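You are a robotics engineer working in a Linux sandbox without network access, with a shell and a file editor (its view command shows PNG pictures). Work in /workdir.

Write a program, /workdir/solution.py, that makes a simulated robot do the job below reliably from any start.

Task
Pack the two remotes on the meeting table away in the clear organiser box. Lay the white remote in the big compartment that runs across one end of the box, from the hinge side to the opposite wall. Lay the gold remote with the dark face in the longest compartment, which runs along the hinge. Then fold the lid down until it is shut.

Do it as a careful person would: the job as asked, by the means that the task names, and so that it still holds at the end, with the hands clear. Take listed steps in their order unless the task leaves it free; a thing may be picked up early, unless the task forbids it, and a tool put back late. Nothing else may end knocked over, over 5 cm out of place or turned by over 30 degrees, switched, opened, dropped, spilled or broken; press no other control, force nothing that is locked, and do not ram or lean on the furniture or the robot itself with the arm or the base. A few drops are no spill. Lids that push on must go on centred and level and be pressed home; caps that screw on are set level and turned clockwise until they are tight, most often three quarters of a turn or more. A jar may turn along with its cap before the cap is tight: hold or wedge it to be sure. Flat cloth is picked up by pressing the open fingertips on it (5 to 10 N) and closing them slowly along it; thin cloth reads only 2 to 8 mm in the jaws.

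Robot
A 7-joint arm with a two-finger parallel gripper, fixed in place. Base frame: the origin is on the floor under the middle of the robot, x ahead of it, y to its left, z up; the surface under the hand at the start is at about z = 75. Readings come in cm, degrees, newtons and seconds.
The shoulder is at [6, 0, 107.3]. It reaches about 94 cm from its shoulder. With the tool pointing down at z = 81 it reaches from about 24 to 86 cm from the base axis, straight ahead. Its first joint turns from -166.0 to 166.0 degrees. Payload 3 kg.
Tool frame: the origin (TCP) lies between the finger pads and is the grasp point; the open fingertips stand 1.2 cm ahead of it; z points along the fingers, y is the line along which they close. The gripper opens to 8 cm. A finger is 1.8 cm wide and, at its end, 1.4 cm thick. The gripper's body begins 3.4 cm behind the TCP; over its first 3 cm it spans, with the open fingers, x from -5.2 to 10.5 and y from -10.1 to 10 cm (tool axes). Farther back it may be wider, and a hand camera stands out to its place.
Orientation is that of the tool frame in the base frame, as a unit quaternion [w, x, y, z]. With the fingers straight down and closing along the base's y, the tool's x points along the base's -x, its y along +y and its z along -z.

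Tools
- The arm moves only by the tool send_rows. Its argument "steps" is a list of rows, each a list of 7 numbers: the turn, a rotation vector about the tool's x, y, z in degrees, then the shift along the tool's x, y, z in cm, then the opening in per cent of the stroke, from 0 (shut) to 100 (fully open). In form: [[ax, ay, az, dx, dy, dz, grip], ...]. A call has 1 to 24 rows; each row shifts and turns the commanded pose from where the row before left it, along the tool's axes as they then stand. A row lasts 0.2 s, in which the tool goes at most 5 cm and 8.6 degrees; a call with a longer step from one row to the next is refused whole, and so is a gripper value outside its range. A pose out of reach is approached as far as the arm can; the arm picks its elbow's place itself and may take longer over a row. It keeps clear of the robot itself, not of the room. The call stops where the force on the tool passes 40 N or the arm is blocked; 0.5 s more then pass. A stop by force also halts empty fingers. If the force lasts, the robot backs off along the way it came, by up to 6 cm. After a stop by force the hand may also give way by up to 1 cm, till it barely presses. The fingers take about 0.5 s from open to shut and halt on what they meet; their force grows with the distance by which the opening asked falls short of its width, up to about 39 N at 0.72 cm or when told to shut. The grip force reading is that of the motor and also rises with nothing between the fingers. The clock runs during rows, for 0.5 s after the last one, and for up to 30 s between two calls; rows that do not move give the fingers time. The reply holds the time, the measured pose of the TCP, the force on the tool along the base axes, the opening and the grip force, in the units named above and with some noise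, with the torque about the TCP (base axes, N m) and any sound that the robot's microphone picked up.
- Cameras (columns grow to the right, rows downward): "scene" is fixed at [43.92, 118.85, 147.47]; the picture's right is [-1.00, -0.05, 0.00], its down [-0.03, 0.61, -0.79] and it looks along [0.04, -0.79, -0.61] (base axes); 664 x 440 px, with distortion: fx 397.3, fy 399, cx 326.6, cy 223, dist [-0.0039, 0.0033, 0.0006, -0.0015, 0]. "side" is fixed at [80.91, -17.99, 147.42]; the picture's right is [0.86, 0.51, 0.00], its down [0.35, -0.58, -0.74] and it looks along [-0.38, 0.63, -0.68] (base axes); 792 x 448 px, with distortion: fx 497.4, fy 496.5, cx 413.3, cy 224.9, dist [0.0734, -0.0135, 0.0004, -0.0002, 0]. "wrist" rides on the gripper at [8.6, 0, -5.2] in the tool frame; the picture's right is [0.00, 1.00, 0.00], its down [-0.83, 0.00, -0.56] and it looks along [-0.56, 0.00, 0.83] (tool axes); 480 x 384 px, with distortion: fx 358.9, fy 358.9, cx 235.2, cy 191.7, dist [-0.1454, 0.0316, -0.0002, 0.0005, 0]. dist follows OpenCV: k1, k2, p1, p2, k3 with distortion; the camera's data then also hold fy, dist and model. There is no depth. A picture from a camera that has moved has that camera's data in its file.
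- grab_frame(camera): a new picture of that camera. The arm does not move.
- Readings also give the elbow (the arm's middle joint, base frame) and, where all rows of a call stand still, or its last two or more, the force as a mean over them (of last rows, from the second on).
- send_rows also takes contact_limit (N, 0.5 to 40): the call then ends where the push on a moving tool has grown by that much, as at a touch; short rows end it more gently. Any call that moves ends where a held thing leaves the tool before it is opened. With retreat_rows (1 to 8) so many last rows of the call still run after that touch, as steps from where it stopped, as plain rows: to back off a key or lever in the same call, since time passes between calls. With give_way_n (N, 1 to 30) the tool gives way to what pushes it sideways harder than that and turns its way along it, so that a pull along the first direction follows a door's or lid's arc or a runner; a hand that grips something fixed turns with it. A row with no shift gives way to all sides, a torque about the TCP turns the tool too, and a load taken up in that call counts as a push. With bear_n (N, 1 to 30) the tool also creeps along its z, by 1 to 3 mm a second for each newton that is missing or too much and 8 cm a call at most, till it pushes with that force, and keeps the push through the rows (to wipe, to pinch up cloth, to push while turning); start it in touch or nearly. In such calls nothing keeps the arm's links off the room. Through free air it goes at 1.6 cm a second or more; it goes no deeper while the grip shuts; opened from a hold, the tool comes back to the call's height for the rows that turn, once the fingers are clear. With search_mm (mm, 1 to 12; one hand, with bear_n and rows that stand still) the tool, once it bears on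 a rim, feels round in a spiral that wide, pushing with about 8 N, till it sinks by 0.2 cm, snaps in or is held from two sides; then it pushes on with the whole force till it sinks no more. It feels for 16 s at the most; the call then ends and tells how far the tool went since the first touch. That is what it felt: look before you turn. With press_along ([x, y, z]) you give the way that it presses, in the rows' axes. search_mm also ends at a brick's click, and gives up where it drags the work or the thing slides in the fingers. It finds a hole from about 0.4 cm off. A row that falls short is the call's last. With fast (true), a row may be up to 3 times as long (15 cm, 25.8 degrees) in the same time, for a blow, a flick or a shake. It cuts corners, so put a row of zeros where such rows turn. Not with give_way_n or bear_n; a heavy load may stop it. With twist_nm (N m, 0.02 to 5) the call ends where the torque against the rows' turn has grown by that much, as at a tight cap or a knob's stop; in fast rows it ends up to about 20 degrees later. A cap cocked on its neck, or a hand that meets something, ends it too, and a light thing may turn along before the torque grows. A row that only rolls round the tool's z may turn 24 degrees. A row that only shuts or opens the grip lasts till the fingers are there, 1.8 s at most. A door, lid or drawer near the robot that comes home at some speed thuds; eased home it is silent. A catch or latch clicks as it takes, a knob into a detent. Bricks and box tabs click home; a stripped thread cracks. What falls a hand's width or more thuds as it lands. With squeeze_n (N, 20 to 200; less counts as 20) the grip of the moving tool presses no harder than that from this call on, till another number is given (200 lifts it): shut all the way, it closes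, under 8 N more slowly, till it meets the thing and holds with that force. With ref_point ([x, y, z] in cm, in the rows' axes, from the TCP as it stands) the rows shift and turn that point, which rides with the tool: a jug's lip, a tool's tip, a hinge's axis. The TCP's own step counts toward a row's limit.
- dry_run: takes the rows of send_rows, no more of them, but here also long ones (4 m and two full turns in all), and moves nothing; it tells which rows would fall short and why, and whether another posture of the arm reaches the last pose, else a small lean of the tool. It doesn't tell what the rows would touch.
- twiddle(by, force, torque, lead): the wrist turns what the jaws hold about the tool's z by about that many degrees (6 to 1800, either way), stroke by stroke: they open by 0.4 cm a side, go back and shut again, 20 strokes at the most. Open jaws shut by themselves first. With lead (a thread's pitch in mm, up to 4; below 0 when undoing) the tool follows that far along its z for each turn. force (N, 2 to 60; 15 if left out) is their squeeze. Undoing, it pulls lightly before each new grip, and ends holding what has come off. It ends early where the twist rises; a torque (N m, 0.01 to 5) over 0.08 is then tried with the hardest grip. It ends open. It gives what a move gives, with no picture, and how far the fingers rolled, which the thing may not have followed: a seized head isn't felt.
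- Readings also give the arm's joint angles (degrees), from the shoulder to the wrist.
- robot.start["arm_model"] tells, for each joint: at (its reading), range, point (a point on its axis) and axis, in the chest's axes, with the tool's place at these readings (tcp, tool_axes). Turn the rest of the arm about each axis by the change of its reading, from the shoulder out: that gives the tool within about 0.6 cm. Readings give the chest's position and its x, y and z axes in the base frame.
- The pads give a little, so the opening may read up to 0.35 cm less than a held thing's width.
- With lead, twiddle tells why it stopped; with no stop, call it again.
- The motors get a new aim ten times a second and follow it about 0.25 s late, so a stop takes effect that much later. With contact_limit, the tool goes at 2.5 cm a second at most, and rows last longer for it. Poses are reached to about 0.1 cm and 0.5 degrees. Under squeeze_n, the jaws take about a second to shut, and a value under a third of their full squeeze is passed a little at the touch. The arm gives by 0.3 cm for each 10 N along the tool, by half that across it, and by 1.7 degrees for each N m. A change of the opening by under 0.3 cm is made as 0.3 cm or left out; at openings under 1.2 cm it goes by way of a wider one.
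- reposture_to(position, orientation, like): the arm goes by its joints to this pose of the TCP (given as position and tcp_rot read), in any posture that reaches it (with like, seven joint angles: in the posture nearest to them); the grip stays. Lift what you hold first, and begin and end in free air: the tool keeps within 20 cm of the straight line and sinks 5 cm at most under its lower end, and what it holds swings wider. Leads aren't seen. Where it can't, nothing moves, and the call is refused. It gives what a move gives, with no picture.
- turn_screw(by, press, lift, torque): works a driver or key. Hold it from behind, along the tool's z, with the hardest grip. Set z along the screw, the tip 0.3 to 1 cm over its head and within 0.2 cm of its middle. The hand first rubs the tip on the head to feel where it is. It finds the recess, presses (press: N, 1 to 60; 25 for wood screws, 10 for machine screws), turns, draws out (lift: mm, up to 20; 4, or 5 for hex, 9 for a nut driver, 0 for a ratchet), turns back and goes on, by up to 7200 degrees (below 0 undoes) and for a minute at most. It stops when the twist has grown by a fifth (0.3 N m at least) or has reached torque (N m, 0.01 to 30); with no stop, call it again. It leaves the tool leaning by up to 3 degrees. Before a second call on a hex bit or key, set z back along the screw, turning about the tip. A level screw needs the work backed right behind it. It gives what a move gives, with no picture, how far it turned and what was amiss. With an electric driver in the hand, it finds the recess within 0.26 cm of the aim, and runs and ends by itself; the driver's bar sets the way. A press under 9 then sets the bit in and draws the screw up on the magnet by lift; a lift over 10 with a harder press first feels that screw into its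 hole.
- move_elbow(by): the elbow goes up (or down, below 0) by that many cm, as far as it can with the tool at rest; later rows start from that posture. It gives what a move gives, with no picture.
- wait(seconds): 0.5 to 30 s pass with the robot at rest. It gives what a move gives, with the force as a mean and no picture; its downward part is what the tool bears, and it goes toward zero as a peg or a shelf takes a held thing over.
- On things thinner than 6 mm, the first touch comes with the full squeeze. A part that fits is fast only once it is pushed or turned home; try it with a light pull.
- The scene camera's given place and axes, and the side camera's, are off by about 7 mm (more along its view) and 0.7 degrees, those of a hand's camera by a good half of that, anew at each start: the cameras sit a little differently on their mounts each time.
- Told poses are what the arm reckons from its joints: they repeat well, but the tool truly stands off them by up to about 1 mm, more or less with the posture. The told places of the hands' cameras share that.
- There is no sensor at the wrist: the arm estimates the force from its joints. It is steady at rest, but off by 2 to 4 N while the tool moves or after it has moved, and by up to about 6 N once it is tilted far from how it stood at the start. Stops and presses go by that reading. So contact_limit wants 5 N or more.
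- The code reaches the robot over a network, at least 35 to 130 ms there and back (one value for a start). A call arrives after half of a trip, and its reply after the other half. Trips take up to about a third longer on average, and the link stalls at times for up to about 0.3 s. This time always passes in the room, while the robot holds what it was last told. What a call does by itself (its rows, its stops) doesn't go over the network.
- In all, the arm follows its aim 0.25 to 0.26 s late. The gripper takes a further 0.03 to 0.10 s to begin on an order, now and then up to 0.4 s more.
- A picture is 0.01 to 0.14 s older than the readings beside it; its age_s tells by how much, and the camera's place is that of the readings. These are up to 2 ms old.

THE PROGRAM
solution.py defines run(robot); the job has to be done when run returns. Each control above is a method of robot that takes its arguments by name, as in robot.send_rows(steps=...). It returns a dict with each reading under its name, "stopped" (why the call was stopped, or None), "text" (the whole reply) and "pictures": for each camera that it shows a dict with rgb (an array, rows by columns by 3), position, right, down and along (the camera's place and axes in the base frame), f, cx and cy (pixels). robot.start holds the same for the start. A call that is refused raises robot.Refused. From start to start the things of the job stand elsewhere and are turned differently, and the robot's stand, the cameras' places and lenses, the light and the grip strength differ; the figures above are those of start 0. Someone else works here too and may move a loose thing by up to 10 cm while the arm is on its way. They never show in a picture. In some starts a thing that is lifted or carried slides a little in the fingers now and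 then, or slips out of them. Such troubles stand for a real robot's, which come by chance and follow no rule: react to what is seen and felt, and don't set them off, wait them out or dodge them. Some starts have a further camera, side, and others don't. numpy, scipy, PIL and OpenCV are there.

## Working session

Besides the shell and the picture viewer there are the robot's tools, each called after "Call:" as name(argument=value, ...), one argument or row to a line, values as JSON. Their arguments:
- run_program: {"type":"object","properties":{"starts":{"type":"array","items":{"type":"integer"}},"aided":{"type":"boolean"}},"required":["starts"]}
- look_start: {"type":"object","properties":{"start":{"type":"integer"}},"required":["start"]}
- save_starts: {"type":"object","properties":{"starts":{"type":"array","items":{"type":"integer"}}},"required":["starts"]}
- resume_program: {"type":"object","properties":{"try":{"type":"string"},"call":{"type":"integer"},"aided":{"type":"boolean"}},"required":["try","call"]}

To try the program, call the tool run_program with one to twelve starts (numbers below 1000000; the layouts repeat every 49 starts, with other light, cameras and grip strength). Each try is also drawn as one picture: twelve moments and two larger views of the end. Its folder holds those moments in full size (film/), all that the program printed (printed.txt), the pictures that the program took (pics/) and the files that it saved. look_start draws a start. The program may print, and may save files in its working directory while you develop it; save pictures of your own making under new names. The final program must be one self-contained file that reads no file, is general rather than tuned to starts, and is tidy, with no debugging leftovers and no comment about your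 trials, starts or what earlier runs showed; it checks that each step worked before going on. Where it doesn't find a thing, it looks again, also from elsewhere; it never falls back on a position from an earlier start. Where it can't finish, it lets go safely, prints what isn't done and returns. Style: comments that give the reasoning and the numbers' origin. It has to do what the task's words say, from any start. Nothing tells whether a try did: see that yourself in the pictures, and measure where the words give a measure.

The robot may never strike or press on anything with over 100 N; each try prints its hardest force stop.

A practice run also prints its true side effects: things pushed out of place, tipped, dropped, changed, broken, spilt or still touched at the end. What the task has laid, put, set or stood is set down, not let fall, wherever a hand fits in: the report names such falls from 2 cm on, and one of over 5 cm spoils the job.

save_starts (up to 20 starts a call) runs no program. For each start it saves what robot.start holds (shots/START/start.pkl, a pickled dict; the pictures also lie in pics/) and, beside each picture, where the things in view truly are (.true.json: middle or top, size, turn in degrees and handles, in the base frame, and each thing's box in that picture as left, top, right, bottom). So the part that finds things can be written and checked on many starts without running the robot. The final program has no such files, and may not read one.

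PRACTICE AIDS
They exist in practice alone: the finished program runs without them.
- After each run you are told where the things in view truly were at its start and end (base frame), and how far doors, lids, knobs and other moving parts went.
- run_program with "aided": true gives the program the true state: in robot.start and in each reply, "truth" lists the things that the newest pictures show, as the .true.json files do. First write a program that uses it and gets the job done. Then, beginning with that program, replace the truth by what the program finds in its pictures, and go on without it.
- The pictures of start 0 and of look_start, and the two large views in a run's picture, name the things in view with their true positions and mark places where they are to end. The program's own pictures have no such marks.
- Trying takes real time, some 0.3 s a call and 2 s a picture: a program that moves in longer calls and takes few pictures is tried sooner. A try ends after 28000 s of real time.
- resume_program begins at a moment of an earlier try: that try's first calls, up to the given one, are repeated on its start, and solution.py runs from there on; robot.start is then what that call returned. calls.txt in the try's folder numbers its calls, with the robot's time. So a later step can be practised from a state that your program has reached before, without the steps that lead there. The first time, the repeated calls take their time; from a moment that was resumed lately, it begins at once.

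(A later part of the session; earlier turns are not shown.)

```bash
cd /workdir/dev; python3 sm.py 054 | sed 's/Mishap: stopped in row [0-9]*: the held thing left the tool; the commanded p[a-z]*/SLIP/g' | cut -c1-420
```

```text
054_start131 h1.6 grip [35:SLIP] h1.6 grip h4.0 grip [92:SLIP] free h4.0 grip h4.0 hold54 m45 thud@147:swing_lid<fold untw
     lid 86.0 box [54. 53.4] 90  ->  lid -0.0 box [54. 53.5] 90 | [ 0.1 11.7 76.1] -180 0 | [ 3.9 -4.7 76.1] -81 0
054_start134 free untw hold54 m35 untw slide touch@64:slide<adv stage grip hold54 m30 h1.9 grip h3.9 grip untw hold54 m36 thud@196:swing_lid<fold untw
     lid 86.0 box [63.4 26. ] 0  ->  lid -0.0 box [63.7 26.2] -1 | [ 0.7 11.5 76.1] 0 0 | [ 5. -2.7 76.1] 94 0
054_start135 h1.6 grip h1.4 h4.0 grip hold54 m31 untw
     lid 86.0 box [58.4 26. ] 0  ->  lid -0.0 box [58.5 26. ] 0 | [-0.1 11.7 76.1] -180 0 | [ 4.2 -3.9 76.1] -96 0
054_start136 h1.9 grip h1.9 h3.9 touch@60:take<pack grip free hold54 m41 untw
     lid 86.0 box [63.4 36. ] 0  ->  lid -0.0 box [63.5 36. ] 0 | [ 1. 11.6 76.1] 179 0 | [ 3.7 -6.9 76.1] -97 0
054_start137 slide touch@28:slide<adv untw h1.9 grip [58:SLIP] slide touch@77:slide<adv h1.9 grip [99:SLIP] h1.9 grip [125:SLIP] h1.6 grip untw h4.0 grip hold54 m36 untw
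     lid 86.0 box [58.4 31. ] 0  ->  lid -0.0 box [58.5 30.9] 0 | [ 0.1 11.5 76.1] -180 0 | [ 4.6 -3.9 76.1] -98 0
054_start138 h1.6 grip untw free h4.0 grip free hold54 m37 untw
     lid 86.0 box [58.4 31. ] 0  ->  lid -0.0 box [58.4 31. ] 0 | [-0. 11.7 76.1] 0 0 | [ 4.2 -5.8 76.1] 83 0
054_start139 h1.6 grip h4.0 grip [65:SLIP] free stage grip untw free flip grip touch@126:set_down< h4.0 grip [150:SLIP] h4.0 grip hold54 m11 untw
     lid 86.0 box [61.8 42. ] 45  ->  lid -0.0 box [61.9 42.1] 45 | [ 0.4 11.8 76.1] -179 0 | [ 4. -5.9 76.1] 84 0
054_start140 h1.6 grip [30:Mishap: the box has been moved] touch@36:set_down< h1.6 grip [58:Mishap: the box has been moved] untw h1.6 grip [89:Mishap: the box has been moved] touch@95:set_down< h1.6 grip [117:Mishap: the box has been moved] h1.6 grip [145:SLIP] h1.6 grip [166:SLIP] untw h1.6 grip [195:SLIP] h1.6 grip h3.8 grip [246:SLIP] h4.0 grip hold54 m47 [284:Mishap: the box has been moved] hold54 m47 untw
     lid 86.0 box [44. 53.4] 90  ->  lid -0.0 box [44. 53.4] 90 | [-0. 11.6 76.1] -4 0 | [ 4.2 -4.1 76.1] -83 0
054_start141 h1.6 grip h4.0 grip free hold54 m37 thud@94:swing_lid<fold untw
     lid 86.0 box [58.4 31. ] 0  ->  lid -0.0 box [58.4 31. ] 0 | [-0. 11.6 76.1] -1 0 | [ 4.2 -5.7 76.1] 81 0
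054_start142 h1.6 grip untw h4.0 grip hold54 m37 untw
     lid 86.0 box [58.4 31. ] 0  ->  lid -0.0 box [58.5 31. ] 0 | [-0.4 11.5 76.1] -1 0 | [ 4. -4. 76.1] -97 0
054_start143 h1.3 grip [30:SLIP] h1.3 grip h1.3 h4.0 grip h3.9 free hold54 m43 thud@123:swing_lid<fold untw
     lid 86.0 box [58.4 36. ] 0  ->  lid -0.0 box [58.4 36. ] 0 | [ 0.4 11.6 76.1] 0 0 | [ 3.7 -7.5 76.1] -96 0
054_start144 hold54 m37 untw slide touch@58:slide<adv stage grip hold54 m30 h1.9 grip h4.0 grip [164:SLIP] untw h4.0 grip untw hold54 m38 untw
     lid 86.0 box [58.4 31. ] 0  ->  lid -0.0 box [58.9 31. ] -1 | [ 0.5 11.6 76.1] 179 0 | [ 4.1 -3.7 76.1] 85 0
```

```bash
cd /workdir/dev; grep -n boxcheck ../runs/054_start140/log.txt | cut -c1-260; wc -l src/*; cat build.sh
```

```text
41:   boxcheck [0.83 0.76 0.56] [2.7 4.5 9.6]
78:   boxcheck [0.84 0.75 0.55] [2.7 4.5 9.6]
119:   boxcheck [0.84 0.74 0.57] [2.7 4.5 9.6]
159:   boxcheck [0.82 0.75 0.56] [2.7 4.5 9.6]
257:   boxcheck [0.83 0.72 0.66] [0.  4.5 5.4]
258:   boxcheck [1.25 0.73 0.69] [ 0.   5.4 10.5]
294:   boxcheck [0.84 0.76 0.71] [0.  4.5 5.4]
295:   boxcheck [1.23 0.71 0.67] [0.  5.4 4.8]
367:   boxcheck [0.59 0.5  0.47] [ 2.7 12.  12.6]
368:   boxcheck [1.1  0.73 0.69] [ 0.   4.5 10.2]
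396:   boxcheck [0.86 0.7  0.55] [2.7 4.5 9.6]
412:   boxcheck [0.87 0.72 0.71] [0.  4.5 5.4]
413:   boxcheck [1.12 0.73 0.67] [ 0.   4.5 10.2]
   97 src/00_head.py
  107 src/10_shots.py
  105 src/20_box.py
  169 src/30_remotes.py
  189 src/40_room.py
  282 src/50_plan.py
  142 src/60_arm.py
  575 src/70_job.py
 1666 total
#!/bin/bash
cd /workdir/dev; python3 - "$@" <<'P'
import glob,sys
s='\n\n'.join(open(f).read().rstrip('\n')+'\n' for f in sorted(glob.glob('src/*.py')))
if sys.argv[1:]!=['final']: s+=open('tail.py').read()+''.join(open(f).read() for f in sys.argv[1:])
compile(s,'s','exec'); open('../solution.py','w').write(s); print(s.count('\n'),'lines')
P
```

```bash
cd /workdir/dev; cat src/70_job.py
```

```text
# ---------------------------------------------------------------- the job

ASTRAY = 2.5  # how far off a fixed camera's mounting errors can make it see a thing on the table


class Job:
    def __init__(self, robot):
        self.arm = Arm(robot)
        self.fixed = [name for name in robot.start["pictures"] if name != "wrist"]
        self.fix = np.zeros(6)  # the hand camera's true seat on its mount
        self.offsets = {}  # how far each fixed camera sees things from where they are
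        self.views = []  # the pictures since the last move of a thing
        self.room = None
        self.load = None  # the remote in the fingers and its pose in the tool's frame
        self.taken_at = None  # the tool's pose when it gripped the load
        self.gripped = None  # a picture of the load at that time, and its pose then
        self.exit = []  # the way out of the tight place that the hand is in
        self.packed = []
        self.shut = False
        self.swings = self.flips = 0

    # ------------------------------------------------------------ moving and looking

    def route(self, start, end, opening, load=None):
        return plan_route(self.room, start, end, opening, *(load or ()))

    def clear_way(self, end):
        way = self.route(self.arm.tool, end, self.arm.opening, self.load)
        return way if way and self.arm.can(way) else None

    def go(self, end):
        """Take the hand, and what it holds, to a pose by a clear way."""
        way = self.clear_way(end)
        if way is None:
            raise Mishap("there is no clear way for the hand")
        # The last leg into a tight place is crept, as a brush at speed would send the lid over.
        tight = self.room.clearance(stack([end]), self.arm.opening, *(self.load or ()))[0] < ROOMY
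        self.arm.move(way[:-1] if tight else way, 3.0 if self.load else 4.0)
        if tight:
            self.arm.move([end], 1.0)

    def overhead(self, end):
        """A move round the robot and above everything on the table, for when the box's place is not known."""
        start = self.above(self.arm.tool, max(HIGH - self.arm.tool.p[2], 0))
        swing = bearing(end.p - SHOULDER) - bearing(start.p - SHOULDER)
        turns = np.linspace(0, swing, int(abs(swing) / 50) + 1, endpoint=False)
        self.arm.move([level(*SHOULDER, yaw) @ start.moved(-SHOULDER) for yaw in turns] + [end], 4.0)

    @staticmethod
    def above(tool, height=LIFT):
        return within_reach(tool.moved(height * UP))

    def over(self, tool):
        """Above a pose in the box, on a line parallel to the lid, which leans over it."""
        return tool.moved(self.room.box.R @ [-0.5, 0, LIFT])

    def back_off(self):
        way, self.exit = self.exit, []
        self.arm.move(way, 1.5)

    def reposture(self, end, like):
        """Rise into free air, and go by the joints to a pose there.

        The wrist bends only 33 degrees backwards.  Where it has come to work on that side,
        the hand can rise only if it leans outwards, in line with the forearm.
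        """
        tool = self.arm.tool
        outward = unit((tool.p - SHOULDER) * [1, 1, 0])
        shifts = grid([0, -15], [0, -20, 20], [max(ALOFT - tool.p[2], 0)]) @ self.room.box.R.T
        pointings = (tool.R[:, 2], unit(outward - UP), unit(2 * outward - UP), -UP)
        tops = (within_reach(aimed(tool.p + shift, z, heading(tool) + roll))
                for roll, shift, z in itertools.product((0, -60, 60), shifts, pointings))
        way = next(filter(None, map(self.clear_way, tops)), None)
        if way is None:
            raise Mishap("the hand cannot get up into free air")
        self.arm.move(way, 4.0)
        self.arm.reposture(end, like)

    def untwist(self):
        """Undo the elbow's drift to one side, which costs reach and is not allowed for in plans."""
        if self.arm.twisted:
            place = (SHOULDER + 45 * unit((self.arm.tool.p - SHOULDER) * [1, 1, 0])) * [1, 1, 0] + ALOFT * UP
            self.reposture(aimed(place, -UP, 45), plain_posture(aimed(place, -UP, 45)))

    def look(self):
        self.views.append(self.arm.shot("wrist").correct(self.fix))
        return self.views[-1]

    def fixed_shots(self):
        shots = [self.arm.shot(name) for name in self.fixed]
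        for name, shot in zip(self.fixed, shots):
            shot.eye = shot.eye.moved(-self.offsets.get(name, np.zeros(3)))
        self.views += shots
        return shots

    @staticmethod
    def view(target, roll, back=8):
        """A pose above the lid's height whose camera has the target well in view."""
        tool = aimed(np.array([*target[:2], HIGH]), -UP, roll)
        return within_reach(tool.moved(back * tool.R[:, 0]))

    def box_view(self, box, swing=0):
        """The camera stays before the lid, which would hide the box."""
        toward = wrap(bearing(SHOULDER - box.p) - box.yaw - 180)
        return self.view(box([-1, 0, 0]), np.clip(toward + swing, -88, 88) - toward, 12)

    # ------------------------------------------------------------ the box

    def survey(self):
        """Find the box roughly, then exactly from three sides, which calibrates the hand camera."""
        self.arm.open(8)
        fixed = {name: self.arm.shot(name) for name in self.fixed}
        guesses = [pose for _, pose in sorted(sum(map(spot_box, fixed.values()), []), key=lambda guess: -guess[0])]
        sweep = [level(0, 0, 0, yaw) @ level(62, 0, 0, 0) for yaw in (0, 30, 60, 90, -30, -60, -90)]
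        for guess in guesses[:3] + sweep:
            if not 35 < np.linalg.norm((guess.p - SHOULDER)[:2]) < 90:
                continue
            self.overhead(self.box_view(guess))
            shots = [self.look()]
            box, _, met = fit_box(shots, spot_box(shots[0], guess)[0][1], self.fix, calibrate=True)
            if met < 0.45:
                continue
            for swing in (-80, 80):
                self.overhead(self.box_view(box, swing))
                shots.append(self.look())
            box, fix, met = fit_box(shots, box, self.fix, calibrate=True)
            if met > 0.5:
                self.room = self.room or Room(box, STANDING)
                self.room.box, self.fix = box, fix
                for name, shot in fixed.items():
                    close = [pose.p - box.p for _, pose in spot_box(shot, box) if pose.apart(box)[0] < ASTRAY]
                    self.offsets[name] = close[0] if close else np.zeros(3)
                return
        raise GiveUp("the box was not found")

    def refit_box(self, shot):
        """Follow the light box, which any touch may have shifted."""
        for guess in (lambda: self.room.box, lambda: spot_box(shot, self.room.box)[0][1]):
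            box, _, met = fit_box([shot], guess(), self.fix)
            log('   met', met, box.p, box.yaw)
            if met > 0.4:
                self.room.box = box
                return True
        return False

    def check_box(self):
        """Make sure that no fixed camera shows the box elsewhere, for when the hand camera cannot see it."""
        for shot in self.fixed_shots():
            scores, poses = zip(*spot_box(shot, self.room.box))
            log('   boxcheck', np.round(scores, 2), np.round([pose.apart(self.room.box)[0] for pose in poses], 1))
            # A box that the arm hides scores less than 0.7.
            if scores[0] > 0.8 and min(pose.apart(self.room.box)[0] for pose in poses) > ASTRAY:
                raise Mishap("the box has been moved")

    def inspect(self):
        """See where the box stands now, whether its lid is down, and what lies in its place."""
        self.views = []
        self.untwist()
        self.go(self.box_view(self.room.box))
        self.arm.open(8)
        shot = self.look()
        if not self.refit_box(shot):
            self.survey()
            self.overhead(self.box_view(self.room.box))
            shot = self.look()
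        # The label rises 0.3 for each degree that the lid stays open.
        label = self.room.box @ LABEL_SHUT
        likeness, seen = max((fit_remote([shot], LABEL, label.moved(rise * UP), [0, 2]) for rise in range(4)),
                             key=lambda fit: fit[0])
        log('   label', likeness, label.local(seen.p))
        self.room.lid = FOLDED if likeness > 0.55 else FALLEN if lid_has_fallen(shot, self.room.box) else STANDING
        log('   lid seen', self.room.lid)
        self.shut = self.room.lid == FOLDED and seen.p[2] - label.p[2] < 0.5
        if self.room.lid != FOLDED:
            self.packed = [remote for remote in (WHITE, GOLD) if self.in_place(remote, shot)]

    def in_place(self, remote, shot):
        """Whether a remote shows lying on the floor of its compartment."""
        middle, half, _ = BAYS[remote.name]
        xs, ys = self.room.box(middle)[:2, None] + np.arange(-20, 20, 0.2)
        likeness, pose = spot_remote(shot, remote, sheet(xs, ys, FLOOR + THICK), 3)[0]
        log('   in place', remote.name, likeness, self.room.box.local(pose.p))
        if likeness > 0.62:
            self.room.remotes[remote.name] = pose
        return likeness > 0.62 and self.inside(remote, pose)

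    def inside(self, remote, pose):
        middle, half, _ = BAYS[remote.name]
        corners = self.room.box.local(pose(remote_points(remote)))
        return outside(corners - middle, half, 0).max() < 0.6 and corners[:, 2].max() < RIM - 0.5

    # ------------------------------------------------------------ finding a remote

    def sightings(self, remote, shots):
        """Where the fixed cameras suggest that a remote lies, the likeliest first."""
        xs, ys = self.room.box.p[:2, None] + np.arange(-65, 65, 0.25)
        found = [fit for shot in shots for fit in spot_remote(shot, remote, sheet(xs, ys, FACE), 4)
                 if 15 < np.linalg.norm((fit[1].p - SHOULDER)[:2]) < 105]
        poses = [pose for _, pose in sorted(found, key=lambda fit: -fit[0])]
        return [pose for i, pose in enumerate(poses) if all(pose.apart(other)[0] > 6 for other in poses[:i])]

    def looks_at(self, place):
        """Pictures of a place, from one side after the other."""
        for roll in (0, 75, -75, 150):
            way = self.clear_way(self.view(place, roll))
            if way:
                self.arm.move(way, 4.0)
                yield self.look()

    def examine(self, remote, near, again=True):
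        """If the remote lies near there, the side of it that shows and its pose.

        One view will do for a remote that lies flat and face up; a fallen one takes two.
        """
        xs, ys = near[:2, None] + np.arange(-26, 26, 0.2)
        shots = []
        for shot in itertools.islice(self.looks_at(near), 2):
            shots.append(shot)
            if len(shots) == 1:
                likeness, pose = spot_remote(shot, remote, sheet(xs, ys, FACE), 3)[0]
                log('   examine', remote.name, likeness, self.room.box.local(pose.p))
                if likeness > 0.75 and self.on_table(remote, pose):
                    return remote, pose
        fits = list(fit_fallen(shots, remote, sheet(xs, ys)))
        for other in self.packed:  # its keys might pass for the sticker
            fits = [fit for fit in fits if fit[1] is remote or fit[2].apart(self.room.remotes[other.name])[0] > 8]
        if not fits:
            return None
        likeness, side, pose = max(fits, key=lambda fit: fit[0])
        log('   examine free', remote.name, likeness, (self.room.box.local(pose.p), pose.R[2]), 'BACK' * (side is not remote))
        if np.linalg.norm((pose.p - near)[:2]) > 12 and again:  # it may have shown in one view only
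            return self.examine(remote, pose.p, again=False)
        if self.on_table(remote, pose):
            pose = fit_remote(shots, side, level(*pose.p[:2], FACE, pose.yaw), FLAT)[1]
        return side, pose

    def on_table(self, remote, pose):
        body = self.room.box.local(pose(remote_points(remote)))
        return body[:, 2].max() < FACE + 1.5 and outside(body - BOX_MIDDLE, BOX_HALF, 2).min() > -0.7

    def find(self, remote):
        """Look where the remote was last, where the fixed cameras suggest, then all round the box."""
        shots = self.fixed_shots()
        guesses = {other.name: self.sightings(other, shots) for other in (WHITE, GOLD) if other not in self.packed}
        places = [pose.p for pose in guesses[remote.name][:3]]
        if remote.name in self.room.remotes:
            places.insert(0, self.room.remotes[remote.name].p)
        self.room.remotes.update({name: poses[0] for name, poses in guesses.items() if poses})
        places += list(self.room.box(grid([-20, 0, 20], [10, 35, -15], [0])))
        for i, place in enumerate(places):
            if all(np.linalg.norm((place - other)[:2]) > 6 for other in places[:i]):
                found = self.examine(remote, place)
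                if found:
                    self.room.remotes[remote.name] = found[1]
                    return found
        raise GiveUp(f"the {remote.name} remote was not found")

    # ------------------------------------------------------------ handling a remote

    def hover(self, remote, pose, tool, opening):
        """A stop on the roomiest way down to a pose at a remote, if possible with most of it in view."""
        backed, box = tool.moved(-9 * tool.R[:, 2]), self.room.box
        off_lid = 3 * box.R[:, 0] * np.sign(box.local(tool.p)[0] - HINGE[0])
        middled = backed.moved((pose.p - tool.p) * 0.6)
        options = []
        for stop in map(within_reach, (middled, middled.moved(off_lid), backed, tool.moved(9 * UP))):
            way = fill([stop, stop, self.above(tool, 3), tool], 0.5, 4)
            gaps = self.room.clearance(stack(way), opening, remote)
            if gaps.min() > 0.2:
                options.append((round(np.minimum(gaps[:10], 1).mean(), 1), stop))
        return max(options, key=lambda option: option[0], default=(0, None))[1]

    def way_to(self, remote, pose, tool, opening):
        """The way from here down to a pose at a remote, if it is clear and in reach."""
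        stop = self.hover(remote, pose, tool, opening)
        way = stop and self.route(self.arm.tool, stop, opening)
        return way + [tool] if way and self.arm.can(way + [tool]) else None

    def approach(self, remote, pose, tool, opening):
        """Stop above a remote for a last look, in case it has been moved; correct tool by it."""
        self.arm.open(max(opening, remote.width))
        self.go(self.hover(remote, pose, tool, opening))
        likeness, seen = fit_remote([self.look()], remote, pose, FLAT)
        shift, twist = seen.apart(pose)
        log('   close look', likeness, shift, twist)
        if likeness < 0.42 or shift > 0.9 or twist > 3:
            raise Mishap(f"the {remote.name} remote is no longer where it was")
        tool = seen @ pose.inverse() @ tool
        self.exit = [self.above(tool)]
        return seen, tool

    def take(self, remote, pose, grip):
        arm = self.arm
        pose, tool = self.approach(remote, pose, grip.tool, grip.opening)
        arm.move([self.above(tool, 3)], 1.5)
        if arm.feel(tool) > 0.35:
            raise Mishap("the fingers met something on their way down")
        arm.open(0)
        if abs(arm.opening - remote.width + 0.1) > 0.35:
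            arm.open(grip.opening)
            raise Mishap(f"the fingers did not close squarely on the {remote.name} remote")
        shot = self.look()
        self.taken_at = arm.tool_at(shot)
        held = settled(self.taken_at.inverse() @ pose)
        self.load, self.gripped = (remote, held), (shot, self.taken_at @ held)
        log('   grip', grip.along, grip.bite, grip.opening, held.p, 'blind' if grip.blind else '')
        self.back_off()

    def slid(self):
        """Compare the load with its picture at the grip; True if it has slid in the fingers."""
        remote, held = self.load
        shot = self.look()
        tool = self.arm.tool_at(shot)
        for droop in (0, 10, -10, 22, -22):  # about the line between the pads
            guess = tool @ Pose(np.zeros(3), turn([0, droop, 0])) @ held
            likeness, pose = fit_remote([shot], remote, guess, GRIPPED, (0.3, 0.1, 0.04), self.gripped)
            seen = tool.inverse() @ pose
            log('   in hand', likeness, held.local(seen.p), turn_between(held.R, seen.R))
            if likeness > 0.65:
                break
        else:
            raise Mishap(f"the {remote.name} remote has slid out of sight")
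        if np.all(np.less(seen.apart(held), (0.15, 1.5))):  # the fit's own scatter stays under half of this
            return False
        self.load = remote, seen
        return True

    def let_go(self, opening):
        remote, held = self.load
        self.room.remotes[remote.name] = self.arm.tool @ held
        self.arm.open(opening, rows=3)
        self.load = None
        self.back_off()

    def set_down(self, tool, *then):
        """Lower the load on to the table, and go on from there through the poses then."""
        arm = self.arm
        self.go(self.above(tool, 4))
        self.exit = [self.above(tool)]
        arm.feel(tool)
        if then:
            early = max(arm.tool.p[2] - tool.p[2], 0)
            arm.move([pose.moved(early * UP) for pose in then], 0.8)
            self.exit = [self.above(arm.tool)]
        self.let_go(self.load[0].width + 1.2)

    def laying_from(self, start, before, remote, held):
        """A laying that the arm can reach from start, after the poses before; a half turn of the
        hand is worth 0.4 of height."""
        layings = plan_layings(self.room, remote, held)
        for height, laying in sorted(layings, key=lambda entry: entry[0] + 0.4 * start.apart(entry[1])[1] / 180):
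            carry = self.route(start, self.over(laying), remote.width, (remote, held))
            if carry and self.arm.can(before + carry + [laying]):
                log('   laying height', height)
                return laying
        return None

    def pack(self, remote, pose, grips):
        """Take a remote straight into its compartment; False if no grip allows that."""
        least = 0.75 if remote is WHITE else 1  # held nearer its middle, it could not be laid as low
        # A hand that leans over the remote has its camera too close to it to see it slide.
        for grip in [grip for grip in grips if abs(grip.along) >= least and grip.lean > -15 and not grip.blind][:12]:
            way, held = self.way_to(remote, pose, grip.tool, grip.opening), settled(grip.tool.inverse() @ pose)
            laying = way and self.laying_from(self.above(grip.tool), way, remote, held)
            if laying:
                break
        else:
            return False
        self.take(remote, pose, grip)
        self.check_box()
        arrived = False
        for _ in range(6):
            if self.slid():
                laying = self.laying_from(self.arm.tool, [], *self.load)
                if laying is None:
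                    raise Mishap(f"the {remote.name} remote slid too far in the fingers")
            elif arrived:
                break
            self.go(self.over(laying))
            arrived = True
        self.exit = [self.over(laying)]
        if self.arm.feel(laying) > 0.8 or fall(self.arm.tool @ self.load[1]) > 4.5:
            raise Mishap("the hand met something above the compartment")
        self.let_go(remote.width + RELEASE)
        return True

    def stage(self, remote, pose, grips, flip=False):
        """Carry a remote to where it can be gripped well; False if it cannot be taken."""
        wood = Wood(self.views, self.room.box)
        for grip in grips[:12]:
            way, held = self.way_to(remote, pose, grip.tool, grip.opening), settled(grip.tool.inverse() @ pose)
            ending = plan_flip(remote, held) if flip else [held.inverse()]
            for tools in itertools.islice(plan_staging(self.room, remote, ending, wood), 16 if way else 0):
                carry = self.route(self.above(grip.tool), self.above(tools[0], 4), remote.width, (remote, held))
                if (carry and (not flip or self.arm.margin(way + carry + tools) > 8)
                        and self.arm.can(way + carry + tools[::3])):
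                    log('   stage', flip, grip.lean, grip.along, self.room.box.local(tools[-1].p), tools[0].R[:, 2], self.arm.margin(way + carry + tools))
                    self.take(remote, pose, grip)
                    self.set_down(*tools)
                    return True
        return False

    def flip(self, back, pose, grips):
        """Turn a remote face up.  The more the hand leans back to take it, the less it must lean
        after.  It is taken by its battery cover's end, as trailing might slide the cover open."""
        self.flips += 1
        grips = [grip for grip in grips if grip.along == -1 and grip.lean >= 20 and not grip.blind]
        return self.stage(back, pose, sorted(grips, key=lambda grip: -grip.lean), flip=True)

    def slide(self, remote, pose):
        """Drag a remote by the fingertips to where it can be gripped well; False if there is no way."""
        arm = self.arm
        plans = plan_slide(self.room, remote, pose, Wood(self.views, self.room.box))
        for press, shift in itertools.islice(plans, 16):
            way = self.way_to(remote, pose, press, 0)
            if way and arm.can(way + [press.moved(shift)]):
                break
        else:
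            return False
        log('   slide', pose.local(press.p), press.R[2], self.room.box.R.T @ shift)
        pose, press = self.approach(remote, pose, press, 0)
        arm.open(0)
        arm.move([self.above(press, 1.5)], 1.5)
        if not 0.45 < arm.feel(press.moved(-1.3 * UP), 0.3) < 1.9:
            raise Mishap(f"the fingertips did not come down on the {remote.name} remote")
        arm.drag(shift)
        self.room.remotes[remote.name], self.exit = pose.moved(shift), [self.above(arm.tool)]
        self.back_off()
        return True

    def advance(self, remote):
        """Take the next step that brings a remote nearer to its compartment; False if it lies there."""
        if remote in self.packed:
            return False
        side, pose = self.find(remote)
        if self.inside(remote, pose):
            self.packed.append(remote)
            return False
        room, flat = self.room, self.on_table(remote, pose)
        grips = plan_grips(room, side, pose)
        deep = [grip for grip in grips if grip.bite > 1.1]
        if side is not remote and self.flips < 4 and (self.flip(side, pose, deep) or self.stage(side, pose, grips)):
            return True
        if room.lid == FOLDED and flat and plan_grips(room.with_lid(STANDING), side, pose, sure=True):
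            self.swing_lid(down=False)
        elif not ((self.stage if room.lid == FOLDED else self.pack)(side, pose, deep)
                  or (flat and side is remote and self.slide(remote, pose))  # a press on its back would work its keys
                  or self.stage(side, pose, grips)):
            if room.lid == FOLDED or not flat:
                raise Mishap(f"the hand cannot get at the {remote.name} remote")
            self.inspect()
            self.fold_lid()  # it bars the arm's way
        return True

    # ------------------------------------------------------------ the lid

    def begin_swing(self, swings, opening):
        """Go to the start of a way at the lid, and return that way.  Of the clear ones among swings,
        given as (rank, way), it is the highest in rank that leaves the joints 10 degrees to spare."""
        self.swings += 1
        if self.swings > 7:
            raise GiveUp("the lid does not follow the hand")
        options = []
        for rank, swing in swings:
            top = self.above(swing[0], ALOFT - swing[0].p[2])
            hand = stack(swing)(np.r_[HOUSING, finger_points(opening)])
            if overreach(stack(swing)).max() < -1 and self.room.remote_gap(hand).min() > 0.6:
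                way = self.route(top, swing[0], opening)
                if way:
                    margin, posture = self.arm.joints.best_start([top] + way + swing[1:])
                    options.append(((min(margin, 10), rank, margin), top, posture, way, swing))
        if not options:
            raise GiveUp("the lid is out of reach")
        merit, top, posture, way, swing = max(options, key=lambda option: option[0])
        log('   hold', merit[1], merit[2], posture, swing[0].R[2])
        self.reposture(top, posture)
        self.check_box()
        if not self.arm.can(way + swing[1::2] + swing[-1:]):
            raise Mishap("the arm cannot follow the lid")
        self.arm.open(opening)
        self.arm.move(way)
        return swing

    def swing_lid(self, down):
        """Carry the lid on one finger between standing and shut."""
        arm = self.arm
        swing = self.begin_swing([(hold.lean, plan_swing(self.room.box, hold, down)) for hold in HOLDS], FORK_GAP)
        if down:
            arm.move(swing[1:3], 1.5)
            arm.move(swing[3:-5], 0.8)
            arm.move(swing[-5:], 0.3)
        else:
            arm.move(swing[1:6], 0.3)
            arm.move(swing[6:-3], 0.8)
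            arm.move(swing[-3:-1], 0.25)
            arm.move(swing[-1:], 1.0)
        self.room.lid = FOLDED if down else STANDING

    def raise_lid(self):
        """Bring the lid back from where it has fallen; slowly at the top, or it would swing on."""
        arm = self.arm
        swing = self.begin_swing([(-skew, plan_raise(self.room.box, side, skew))
                                  for side in (-1, 1) for skew in (12, 18, 24)], FORK_GAP)
        self.exit = swing[1::-1]
        if max(arm.feel(pose) for pose in swing[1:3]) > 0.5:
            raise Mishap("the fingers met something on their way under the lid")
        self.exit = []
        arm.move(swing[3:-4], 0.6)
        arm.move(swing[-4:-2], 0.15)
        arm.move(swing[-2:], 1.0)
        self.room.lid = STANDING

    def fold_lid(self):
        """Take the lid's next step towards shut."""
        if self.room.lid == FALLEN:
            self.raise_lid()
        else:
            self.swing_lid(down=True)

    # ------------------------------------------------------------ the whole

    def recover(self):
        """After a mishap: lift the hand clear, and put back what it still holds."""
        if self.load:
            self.arm.open(0)
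            if self.arm.opening < 1:
                remote, held = self.load
                self.room.remotes[remote.name], self.load = self.arm.tool @ held, None
        self.back_off()
        if self.load:
            self.set_down(self.taken_at)

    def abandon(self):
        """Leave the hand empty and clear: put its load back, or failing that straight down."""
        try:
            self.recover()
        except (Mishap, self.arm.robot.Refused):
            if self.load:
                self.exit = [self.arm.tool]
                self.arm.feel(self.arm.tool.moved((TABLE - self.arm.tool.p[2]) * UP))
                self.let_go(self.load[0].width + RELEASE)

    def undone(self):
        return [f"the {remote.name} remote is not in its compartment"
                for remote in (WHITE, GOLD) if remote not in self.packed] + ["the lid is not shut"] * (not self.shut)

    def run(self):
        self.survey()
        mishaps = 0
        for _ in range(45):
            try:
                self.recover()
                self.inspect()
                if self.advance(WHITE) or self.advance(GOLD):
                    continue
                if self.shut:
                    return
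                self.fold_lid()
            except (Mishap, self.arm.robot.Refused) as mishap:
                print("Mishap:", mishap)
                mishaps += 1
                if mishaps > 20:
                    break
        raise GiveUp("too many steps went wrong")


def run(robot):
    job = Job(robot)
    try:
        job.run()
    except (GiveUp, Mishap, robot.Refused) as why:
        print("Giving up:", why)
        with contextlib.suppress(Mishap, robot.Refused):
            job.abandon()
        print("Not done:", "; ".join(job.undone()))
```

```bash
cd /workdir/dev; cat src/00_head.py src/10_shots.py src/20_box.py
```

```text
"""Pack two remotes into the clear organiser box and fold its lid shut.

Lengths are in cm and angles in degrees.  The box frame has its origin on the
floor under the middle of the box, u from the front wall to the hinge, v along
the hinge towards the big compartment, and z as in the base frame.
"""
import contextlib
import itertools
from collections import namedtuple

import cv2
import numpy as np
from scipy.ndimage import minimum_filter1d
from scipy.optimize import differential_evolution, least_squares
from scipy.spatial.transform import Rotation

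UP = np.array([0.0, 0.0, 1.0])
TABLE = 75.0
SHOULDER = np.array([6.0, 0.0, 107.3])


class GiveUp(Exception):
    """The job cannot be carried on safely."""


class Mishap(Exception):
    """A step went wrong in a way that a new look and a new plan may mend."""


def unit(v):
    return np.asarray(v, float) / np.linalg.norm(v, axis=-1, keepdims=True)


def turn(vector):
    """Rotation matrix of a rotation vector."""
    return Rotation.from_rotvec(vector, degrees=True).as_matrix()


def tilted(yaw, pitch, roll):
    angles = np.stack(np.broadcast_arrays(yaw, pitch, roll), -1)
    return Rotation.from_euler("ZYX", angles, degrees=True).as_matrix()


def turn_between(a, b):
    """Rotation vector that takes the axes a to the axes b, in a's axes."""
    return Rotation.from_matrix(a.T @ b).as_rotvec(degrees=True)


def wrap(angle, span=360):
    return (angle + span / 2) % span - span / 2


def bearing(v):
    return np.degrees(np.arctan2(v[1], v[0]))


class Pose(namedtuple("Pose", "p R")):
    """A frame, or a stack of frames: the origin p and the axes as the columns of R."""

    def __call__(self, points):
        origin = self.p[:, None] if self.p.ndim > 1 else self.p
        return origin + np.asarray(points, float) @ np.swapaxes(self.R, -1, -2)

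    def __matmul__(self, other):
        return Pose(self.p + (self.R @ other.p[..., None])[..., 0], self.R @ other.R)

    def local(self, points):
        return (np.asarray(points, float) - self.p) @ self.R

    def inverse(self):
        return Pose(-self.p @ self.R, self.R.T)

    def moved(self, shift):
        return Pose(self.p + shift, self.R)

    def only(self, which):
        return Pose(self.p[which], self.R[which])

    def apart(self, other):
        """Distance and angle to another frame."""
        return np.linalg.norm(self.p - other.p), np.linalg.norm(turn_between(self.R, other.R))

    @property
    def yaw(self):
        return bearing(self.R[:, 0])


def stack(poses):
    return Pose(*map(np.array, zip(*poses)))


def level(x, y, z, yaw):
    return Pose(np.array([x, y, z], float), turn(yaw * UP))


def grid(*axes):
    return np.array(list(itertools.product(*axes)), float)
# ---------------------------------------------------------------- pictures

# Mixes of red, green and blue.
LIGHT, BLUENESS, GREENNESS = np.full(3, 1 / 3), np.array([-1, 0, 1]), np.array([-1, 2, -1])


class Shot:
    """A picture with the camera that took it."""

    def __init__(self, picture):
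        self.picture = picture
        self.told = Pose(np.array(picture["position"], float),
                         np.c_[picture["right"], picture["down"], picture["along"]])
        self.eye = self.told
        # Logarithms of the colours, so that contrasts do not depend on the light.
        self.tone = np.log(np.asarray(picture["rgb"], np.float32) + 8)
        self.blueness = self.mix(BLUENESS)

    def correct(self, fix):
        """Shift (fix[:3]) and turn (fix[3:]) the camera on its mount."""
        self.eye = self.told @ Pose(np.asarray(fix[:3], float), turn(fix[3:]))
        return self

    def pixels(self, points):
        """Where points show in the picture; far outside it for those out of view."""
        pic, q = self.picture, self.eye.local(points)
        x, y = np.moveaxis(q[..., :2] / np.maximum(q[..., 2:], 1e-3), -1, 0)
        k1, k2, p1, p2, k3 = pic.get("dist", np.zeros(5))
        r2 = x * x + y * y
        gain = 1 + r2 * (k1 + r2 * (k2 + r2 * k3))
        col = pic["f"] * (x * gain + 2 * p1 * x * y + p2 * (r2 + 2 * x * x))
        row = pic.get("fy", pic["f"]) * (y * gain + 2 * p2 * x * y + p1 * (r2 + 2 * y * y))
        at = np.stack([col + pic["cx"], row + pic["cy"]], -1)
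        return np.where((r2 < 1.6)[..., None], at, -1e3)  # beyond, the lens model folds back

    def mix(self, weights):
        return self.tone @ np.float32(weights)

    def soft(self, weights, place):
        """A mix without details finer than 0.04 cm at that place, which sampling would garble."""
        sigma = 0.04 * self.picture["f"] / max(np.linalg.norm(place - self.eye.p), 5)
        return cv2.GaussianBlur(self.mix(weights), (0, 0), sigma)

    def sample(self, image, points):
        """Values of image at a 2-D array of points, NaN out of view."""
        return pick(image, self.pixels(points))


def pick(image, pixels):
    return cv2.remap(image, pixels.astype(np.float32), None, cv2.INTER_LINEAR,
                     borderValue=(np.nan,) * 4)


def sheet(xs, ys, z=0.0):
    """A level array of points."""
    return np.stack(np.meshgrid(xs, ys, [z], indexing="ij"), -1)[:, :, 0]


def smooth(image, sigma):
    """Gaussian blur that passes over NaN."""
    known = np.isfinite(image).astype(np.float32)
    total = cv2.GaussianBlur(np.nan_to_num(image), (0, 0), sigma)
    return total / np.maximum(cv2.GaussianBlur(known, (0, 0), sigma), 1e-3)


def outside(points, half, corner):
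    """Signed distance of points from a rounded rectangle about the origin."""
    x, y = (np.abs(points[..., i]) - half[i] + corner for i in (0, 1))
    return beyond(x, y) - corner


def beyond(x, y):
    """Signed distance from the corner x < 0, y < 0."""
    return np.sqrt(np.maximum(x, 0) ** 2 + np.maximum(y, 0) ** 2) + np.minimum(np.maximum(x, y), 0)


def scan(area, maps, stencil, size, yaws):
    """Best score, and the yaw that gives it, of a stencil at each point of area.

    stencil(points) gives a weight array for each map; size is its radius.
    """
    step = area[1, 0, 0] - area[0, 0, 0]
    span = np.arange(-int(size / step), int(size / step) + 1) * step
    maps = [np.nan_to_num(m).astype(np.float32) for m in maps]
    best, best_yaw = np.full(area.shape[:2], -np.inf), np.zeros(area.shape[:2])
    for yaw in yaws:
        weights = stencil(level(0, 0, 0, yaw).local(sheet(span, span)))
        score = sum(cv2.filter2D(m, -1, w.astype(np.float32), borderType=cv2.BORDER_CONSTANT)
                    for m, w in zip(maps, weights))
        best_yaw[score > best] = yaw
        best = np.maximum(best, score)
    return best, best_yaw


def peaks(area, score, yaw, count, apart):
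    """The best places of a scan, as (score, pose)."""
    found, score = [], score.copy()
    for _ in range(count):
        at = np.unravel_index(score.argmax(), score.shape)
        if np.isfinite(score[at]):
            found.append((float(score[at]), level(*area[at], yaw[at])))
        score[np.linalg.norm(area - area[at], axis=-1) < apart] = -np.inf
    return found


def share(mask):
    return mask / mask.sum()
# ---------------------------------------------------------------- the box

# The box's measures, taken from calibrated pictures of it.
RIM = 80.44
FLOOR = 75.2
BOX_MIDDLE, BOX_HALF = np.array([0.25, 0, 0]), (9.45, 16.85)
DIVIDERS = [((-0.23, -16.3), (-0.23, 6.2)), ((-8.7, 6.52), (9.1, 6.52)),
            ((-8.7, -8.29), (-0.5, -8.29)), ((-8.7, -0.37), (-0.5, -0.37))]
RINGS = list(itertools.product((-6.01, 6.53), (-13.38, 13.43)))  # moulded in the floor
RING_RADIUS, RING_TOP = 1.36, 75.34


def off_dividers(points):
    return np.min([outside(points[..., :2] - np.add(a, b) / 2, np.subtract(b, a) / 2, 0)
                   for a, b in DIVIDERS], axis=0)


def box_stencil(points):
    """Bright thin lines along rim and dividers; greyer inside than the wood around."""
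    rim = outside(points - BOX_MIDDLE, BOX_HALF, 2)
    lines = sum(share(np.exp(-(d / 0.3) ** 2)) - share(np.exp(-(d / 0.9) ** 2))
                for d in (rim, off_dividers(points)))
    return lines, share(rim < -1) - share((rim > 1) & (rim < 4) & (points[..., 0] < 6))


def spot_box(shot, near=None):
    """Likely poses of the box in one picture, to about 1 cm, as (score, pose)."""
    if near is None:
        xs, ys, yaws = np.arange(-15, 105, 0.3), np.arange(-95, 95, 0.3), np.arange(-135, 135, 2.5)
    else:
        xs, ys = near.p[:2, None] + np.arange(-33, 33, 0.3)
        yaws = near.yaw + np.arange(-40, 41, 2.0)
    area = sheet(xs, ys, RIM)
    blue, grey = shot.sample(shot.tone[..., 2].copy(), area), shot.sample(shot.blueness, area)
    lines = np.tanh((blue - smooth(blue, 2.5)) / 0.04)
    grey = np.tanh((grey - np.nanmedian(grey)) / 0.2) * 0.3
    score, yaw = scan(area, [lines, grey], box_stencil, 23, yaws)
    return [(s, Pose(p.p * [1, 1, 0], p.R)) for s, p in peaks(area, score, yaw, 3, 4)]


def box_marks():
    """Points on the box's thin bright lines, and each line's direction there."""
    points, ways = [], []
    for a, b in DIVIDERS:
        line = np.linspace([*a, RIM], [*b, RIM], int(np.linalg.norm(np.subtract(a, b)) * 2))
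        points += list(line)
        ways += [unit(line[1] - line[0])] * len(line)
    for middle, angle in itertools.product(RINGS, range(0, 360, 18)):
        spoke = level(*middle, RING_TOP, angle)
        points.append(spoke([RING_RADIUS, 0, 0]))
        ways.append(spoke.R[:, 1])
    return np.array(points), np.array(ways)


def profiles(shot, image, points, ways, offsets):
    """Cuts through image across lines: pixels, unit normals and values at offsets."""
    at = shot.pixels(points)
    along = shot.pixels(points + 0.05 * ways) - at
    along /= np.linalg.norm(along, axis=1, keepdims=True) + 1e-9
    normal = along[:, ::-1] * [1, -1]
    cut = at[:, None] + offsets[:, None] * normal[:, None]
    return at, normal, np.mean([pick(image, cut + k * along[:, None]) for k in (-1, 0, 1)], axis=0)


def ridges(shot, points, ways, reach):
    """The bright line within reach pixels of each point: found?, its pixel, its normal."""
    offsets = np.arange(-reach - 2.5, reach + 2.51, 0.25)
    at, normal, cut = profiles(shot, cv2.GaussianBlur(shot.tone[..., 2], (0, 0), 0.7), points, ways, offsets)
    left, middle, right = cut[:, :-20], cut[:, 10:-10], cut[:, 20:]
    # A line is brighter than both its sides, which the edge of a lamp's reflection is not.
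    height = np.nan_to_num(middle - np.maximum(left, right))
    best = np.where(height > 0.02, middle - (left + right) / 2, 0).argmax(axis=1)
    found = height[np.arange(len(at)), best] > 0.03
    return found, at + offsets[10 + best, None] * normal, normal


def fit_box(shots, box, fix, calibrate=False):
    """Fit the box's lines to hand-camera pictures: pose, camera fix, share of lines met.

    With calibrate, and pictures from several sides, the camera's seat on its mount
    (off by about 0.4 cm and 0.4 degrees) is fitted too.  The pictures can hardly tell a turn
    of the box from a swing of the camera round it, so the seat is drawn towards the told one.
    """
    points, ways = box_marks()

    def unpack(x):
        return level(x[0], x[1], 0, x[2]), x[3:] if calibrate else fix

    def misfit(x):
        pose, mount = unpack(x)
        return np.concatenate([((shot.correct(mount).pixels(pose(points)) - at) * normal).sum(axis=1)[found]
                               for shot, (found, at, normal) in zip(shots, seen)])

    def cost(x):
        errors = misfit(x)  # levelled off, so that lines taken for others do not pull
        return np.r_[errors / np.hypot(1, errors / (reach / 3)), 4 * x[3:]]

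    x = np.r_[box.p[:2], box.yaw, fix if calibrate else []]
    for reach in (12, 8, 5, 3, 2):
        box, mount = unpack(x)
        seen = [ridges(shot.correct(mount), box(points), ways @ box.R.T, reach) for shot in shots]
        if sum(found.sum() for found, _, _ in seen) < 20:
            return box, fix, 0.0
        x = least_squares(cost, x).x
    return (*unpack(x), (np.abs(misfit(x)) < 0.8).sum() / len(points) / len(shots))
```

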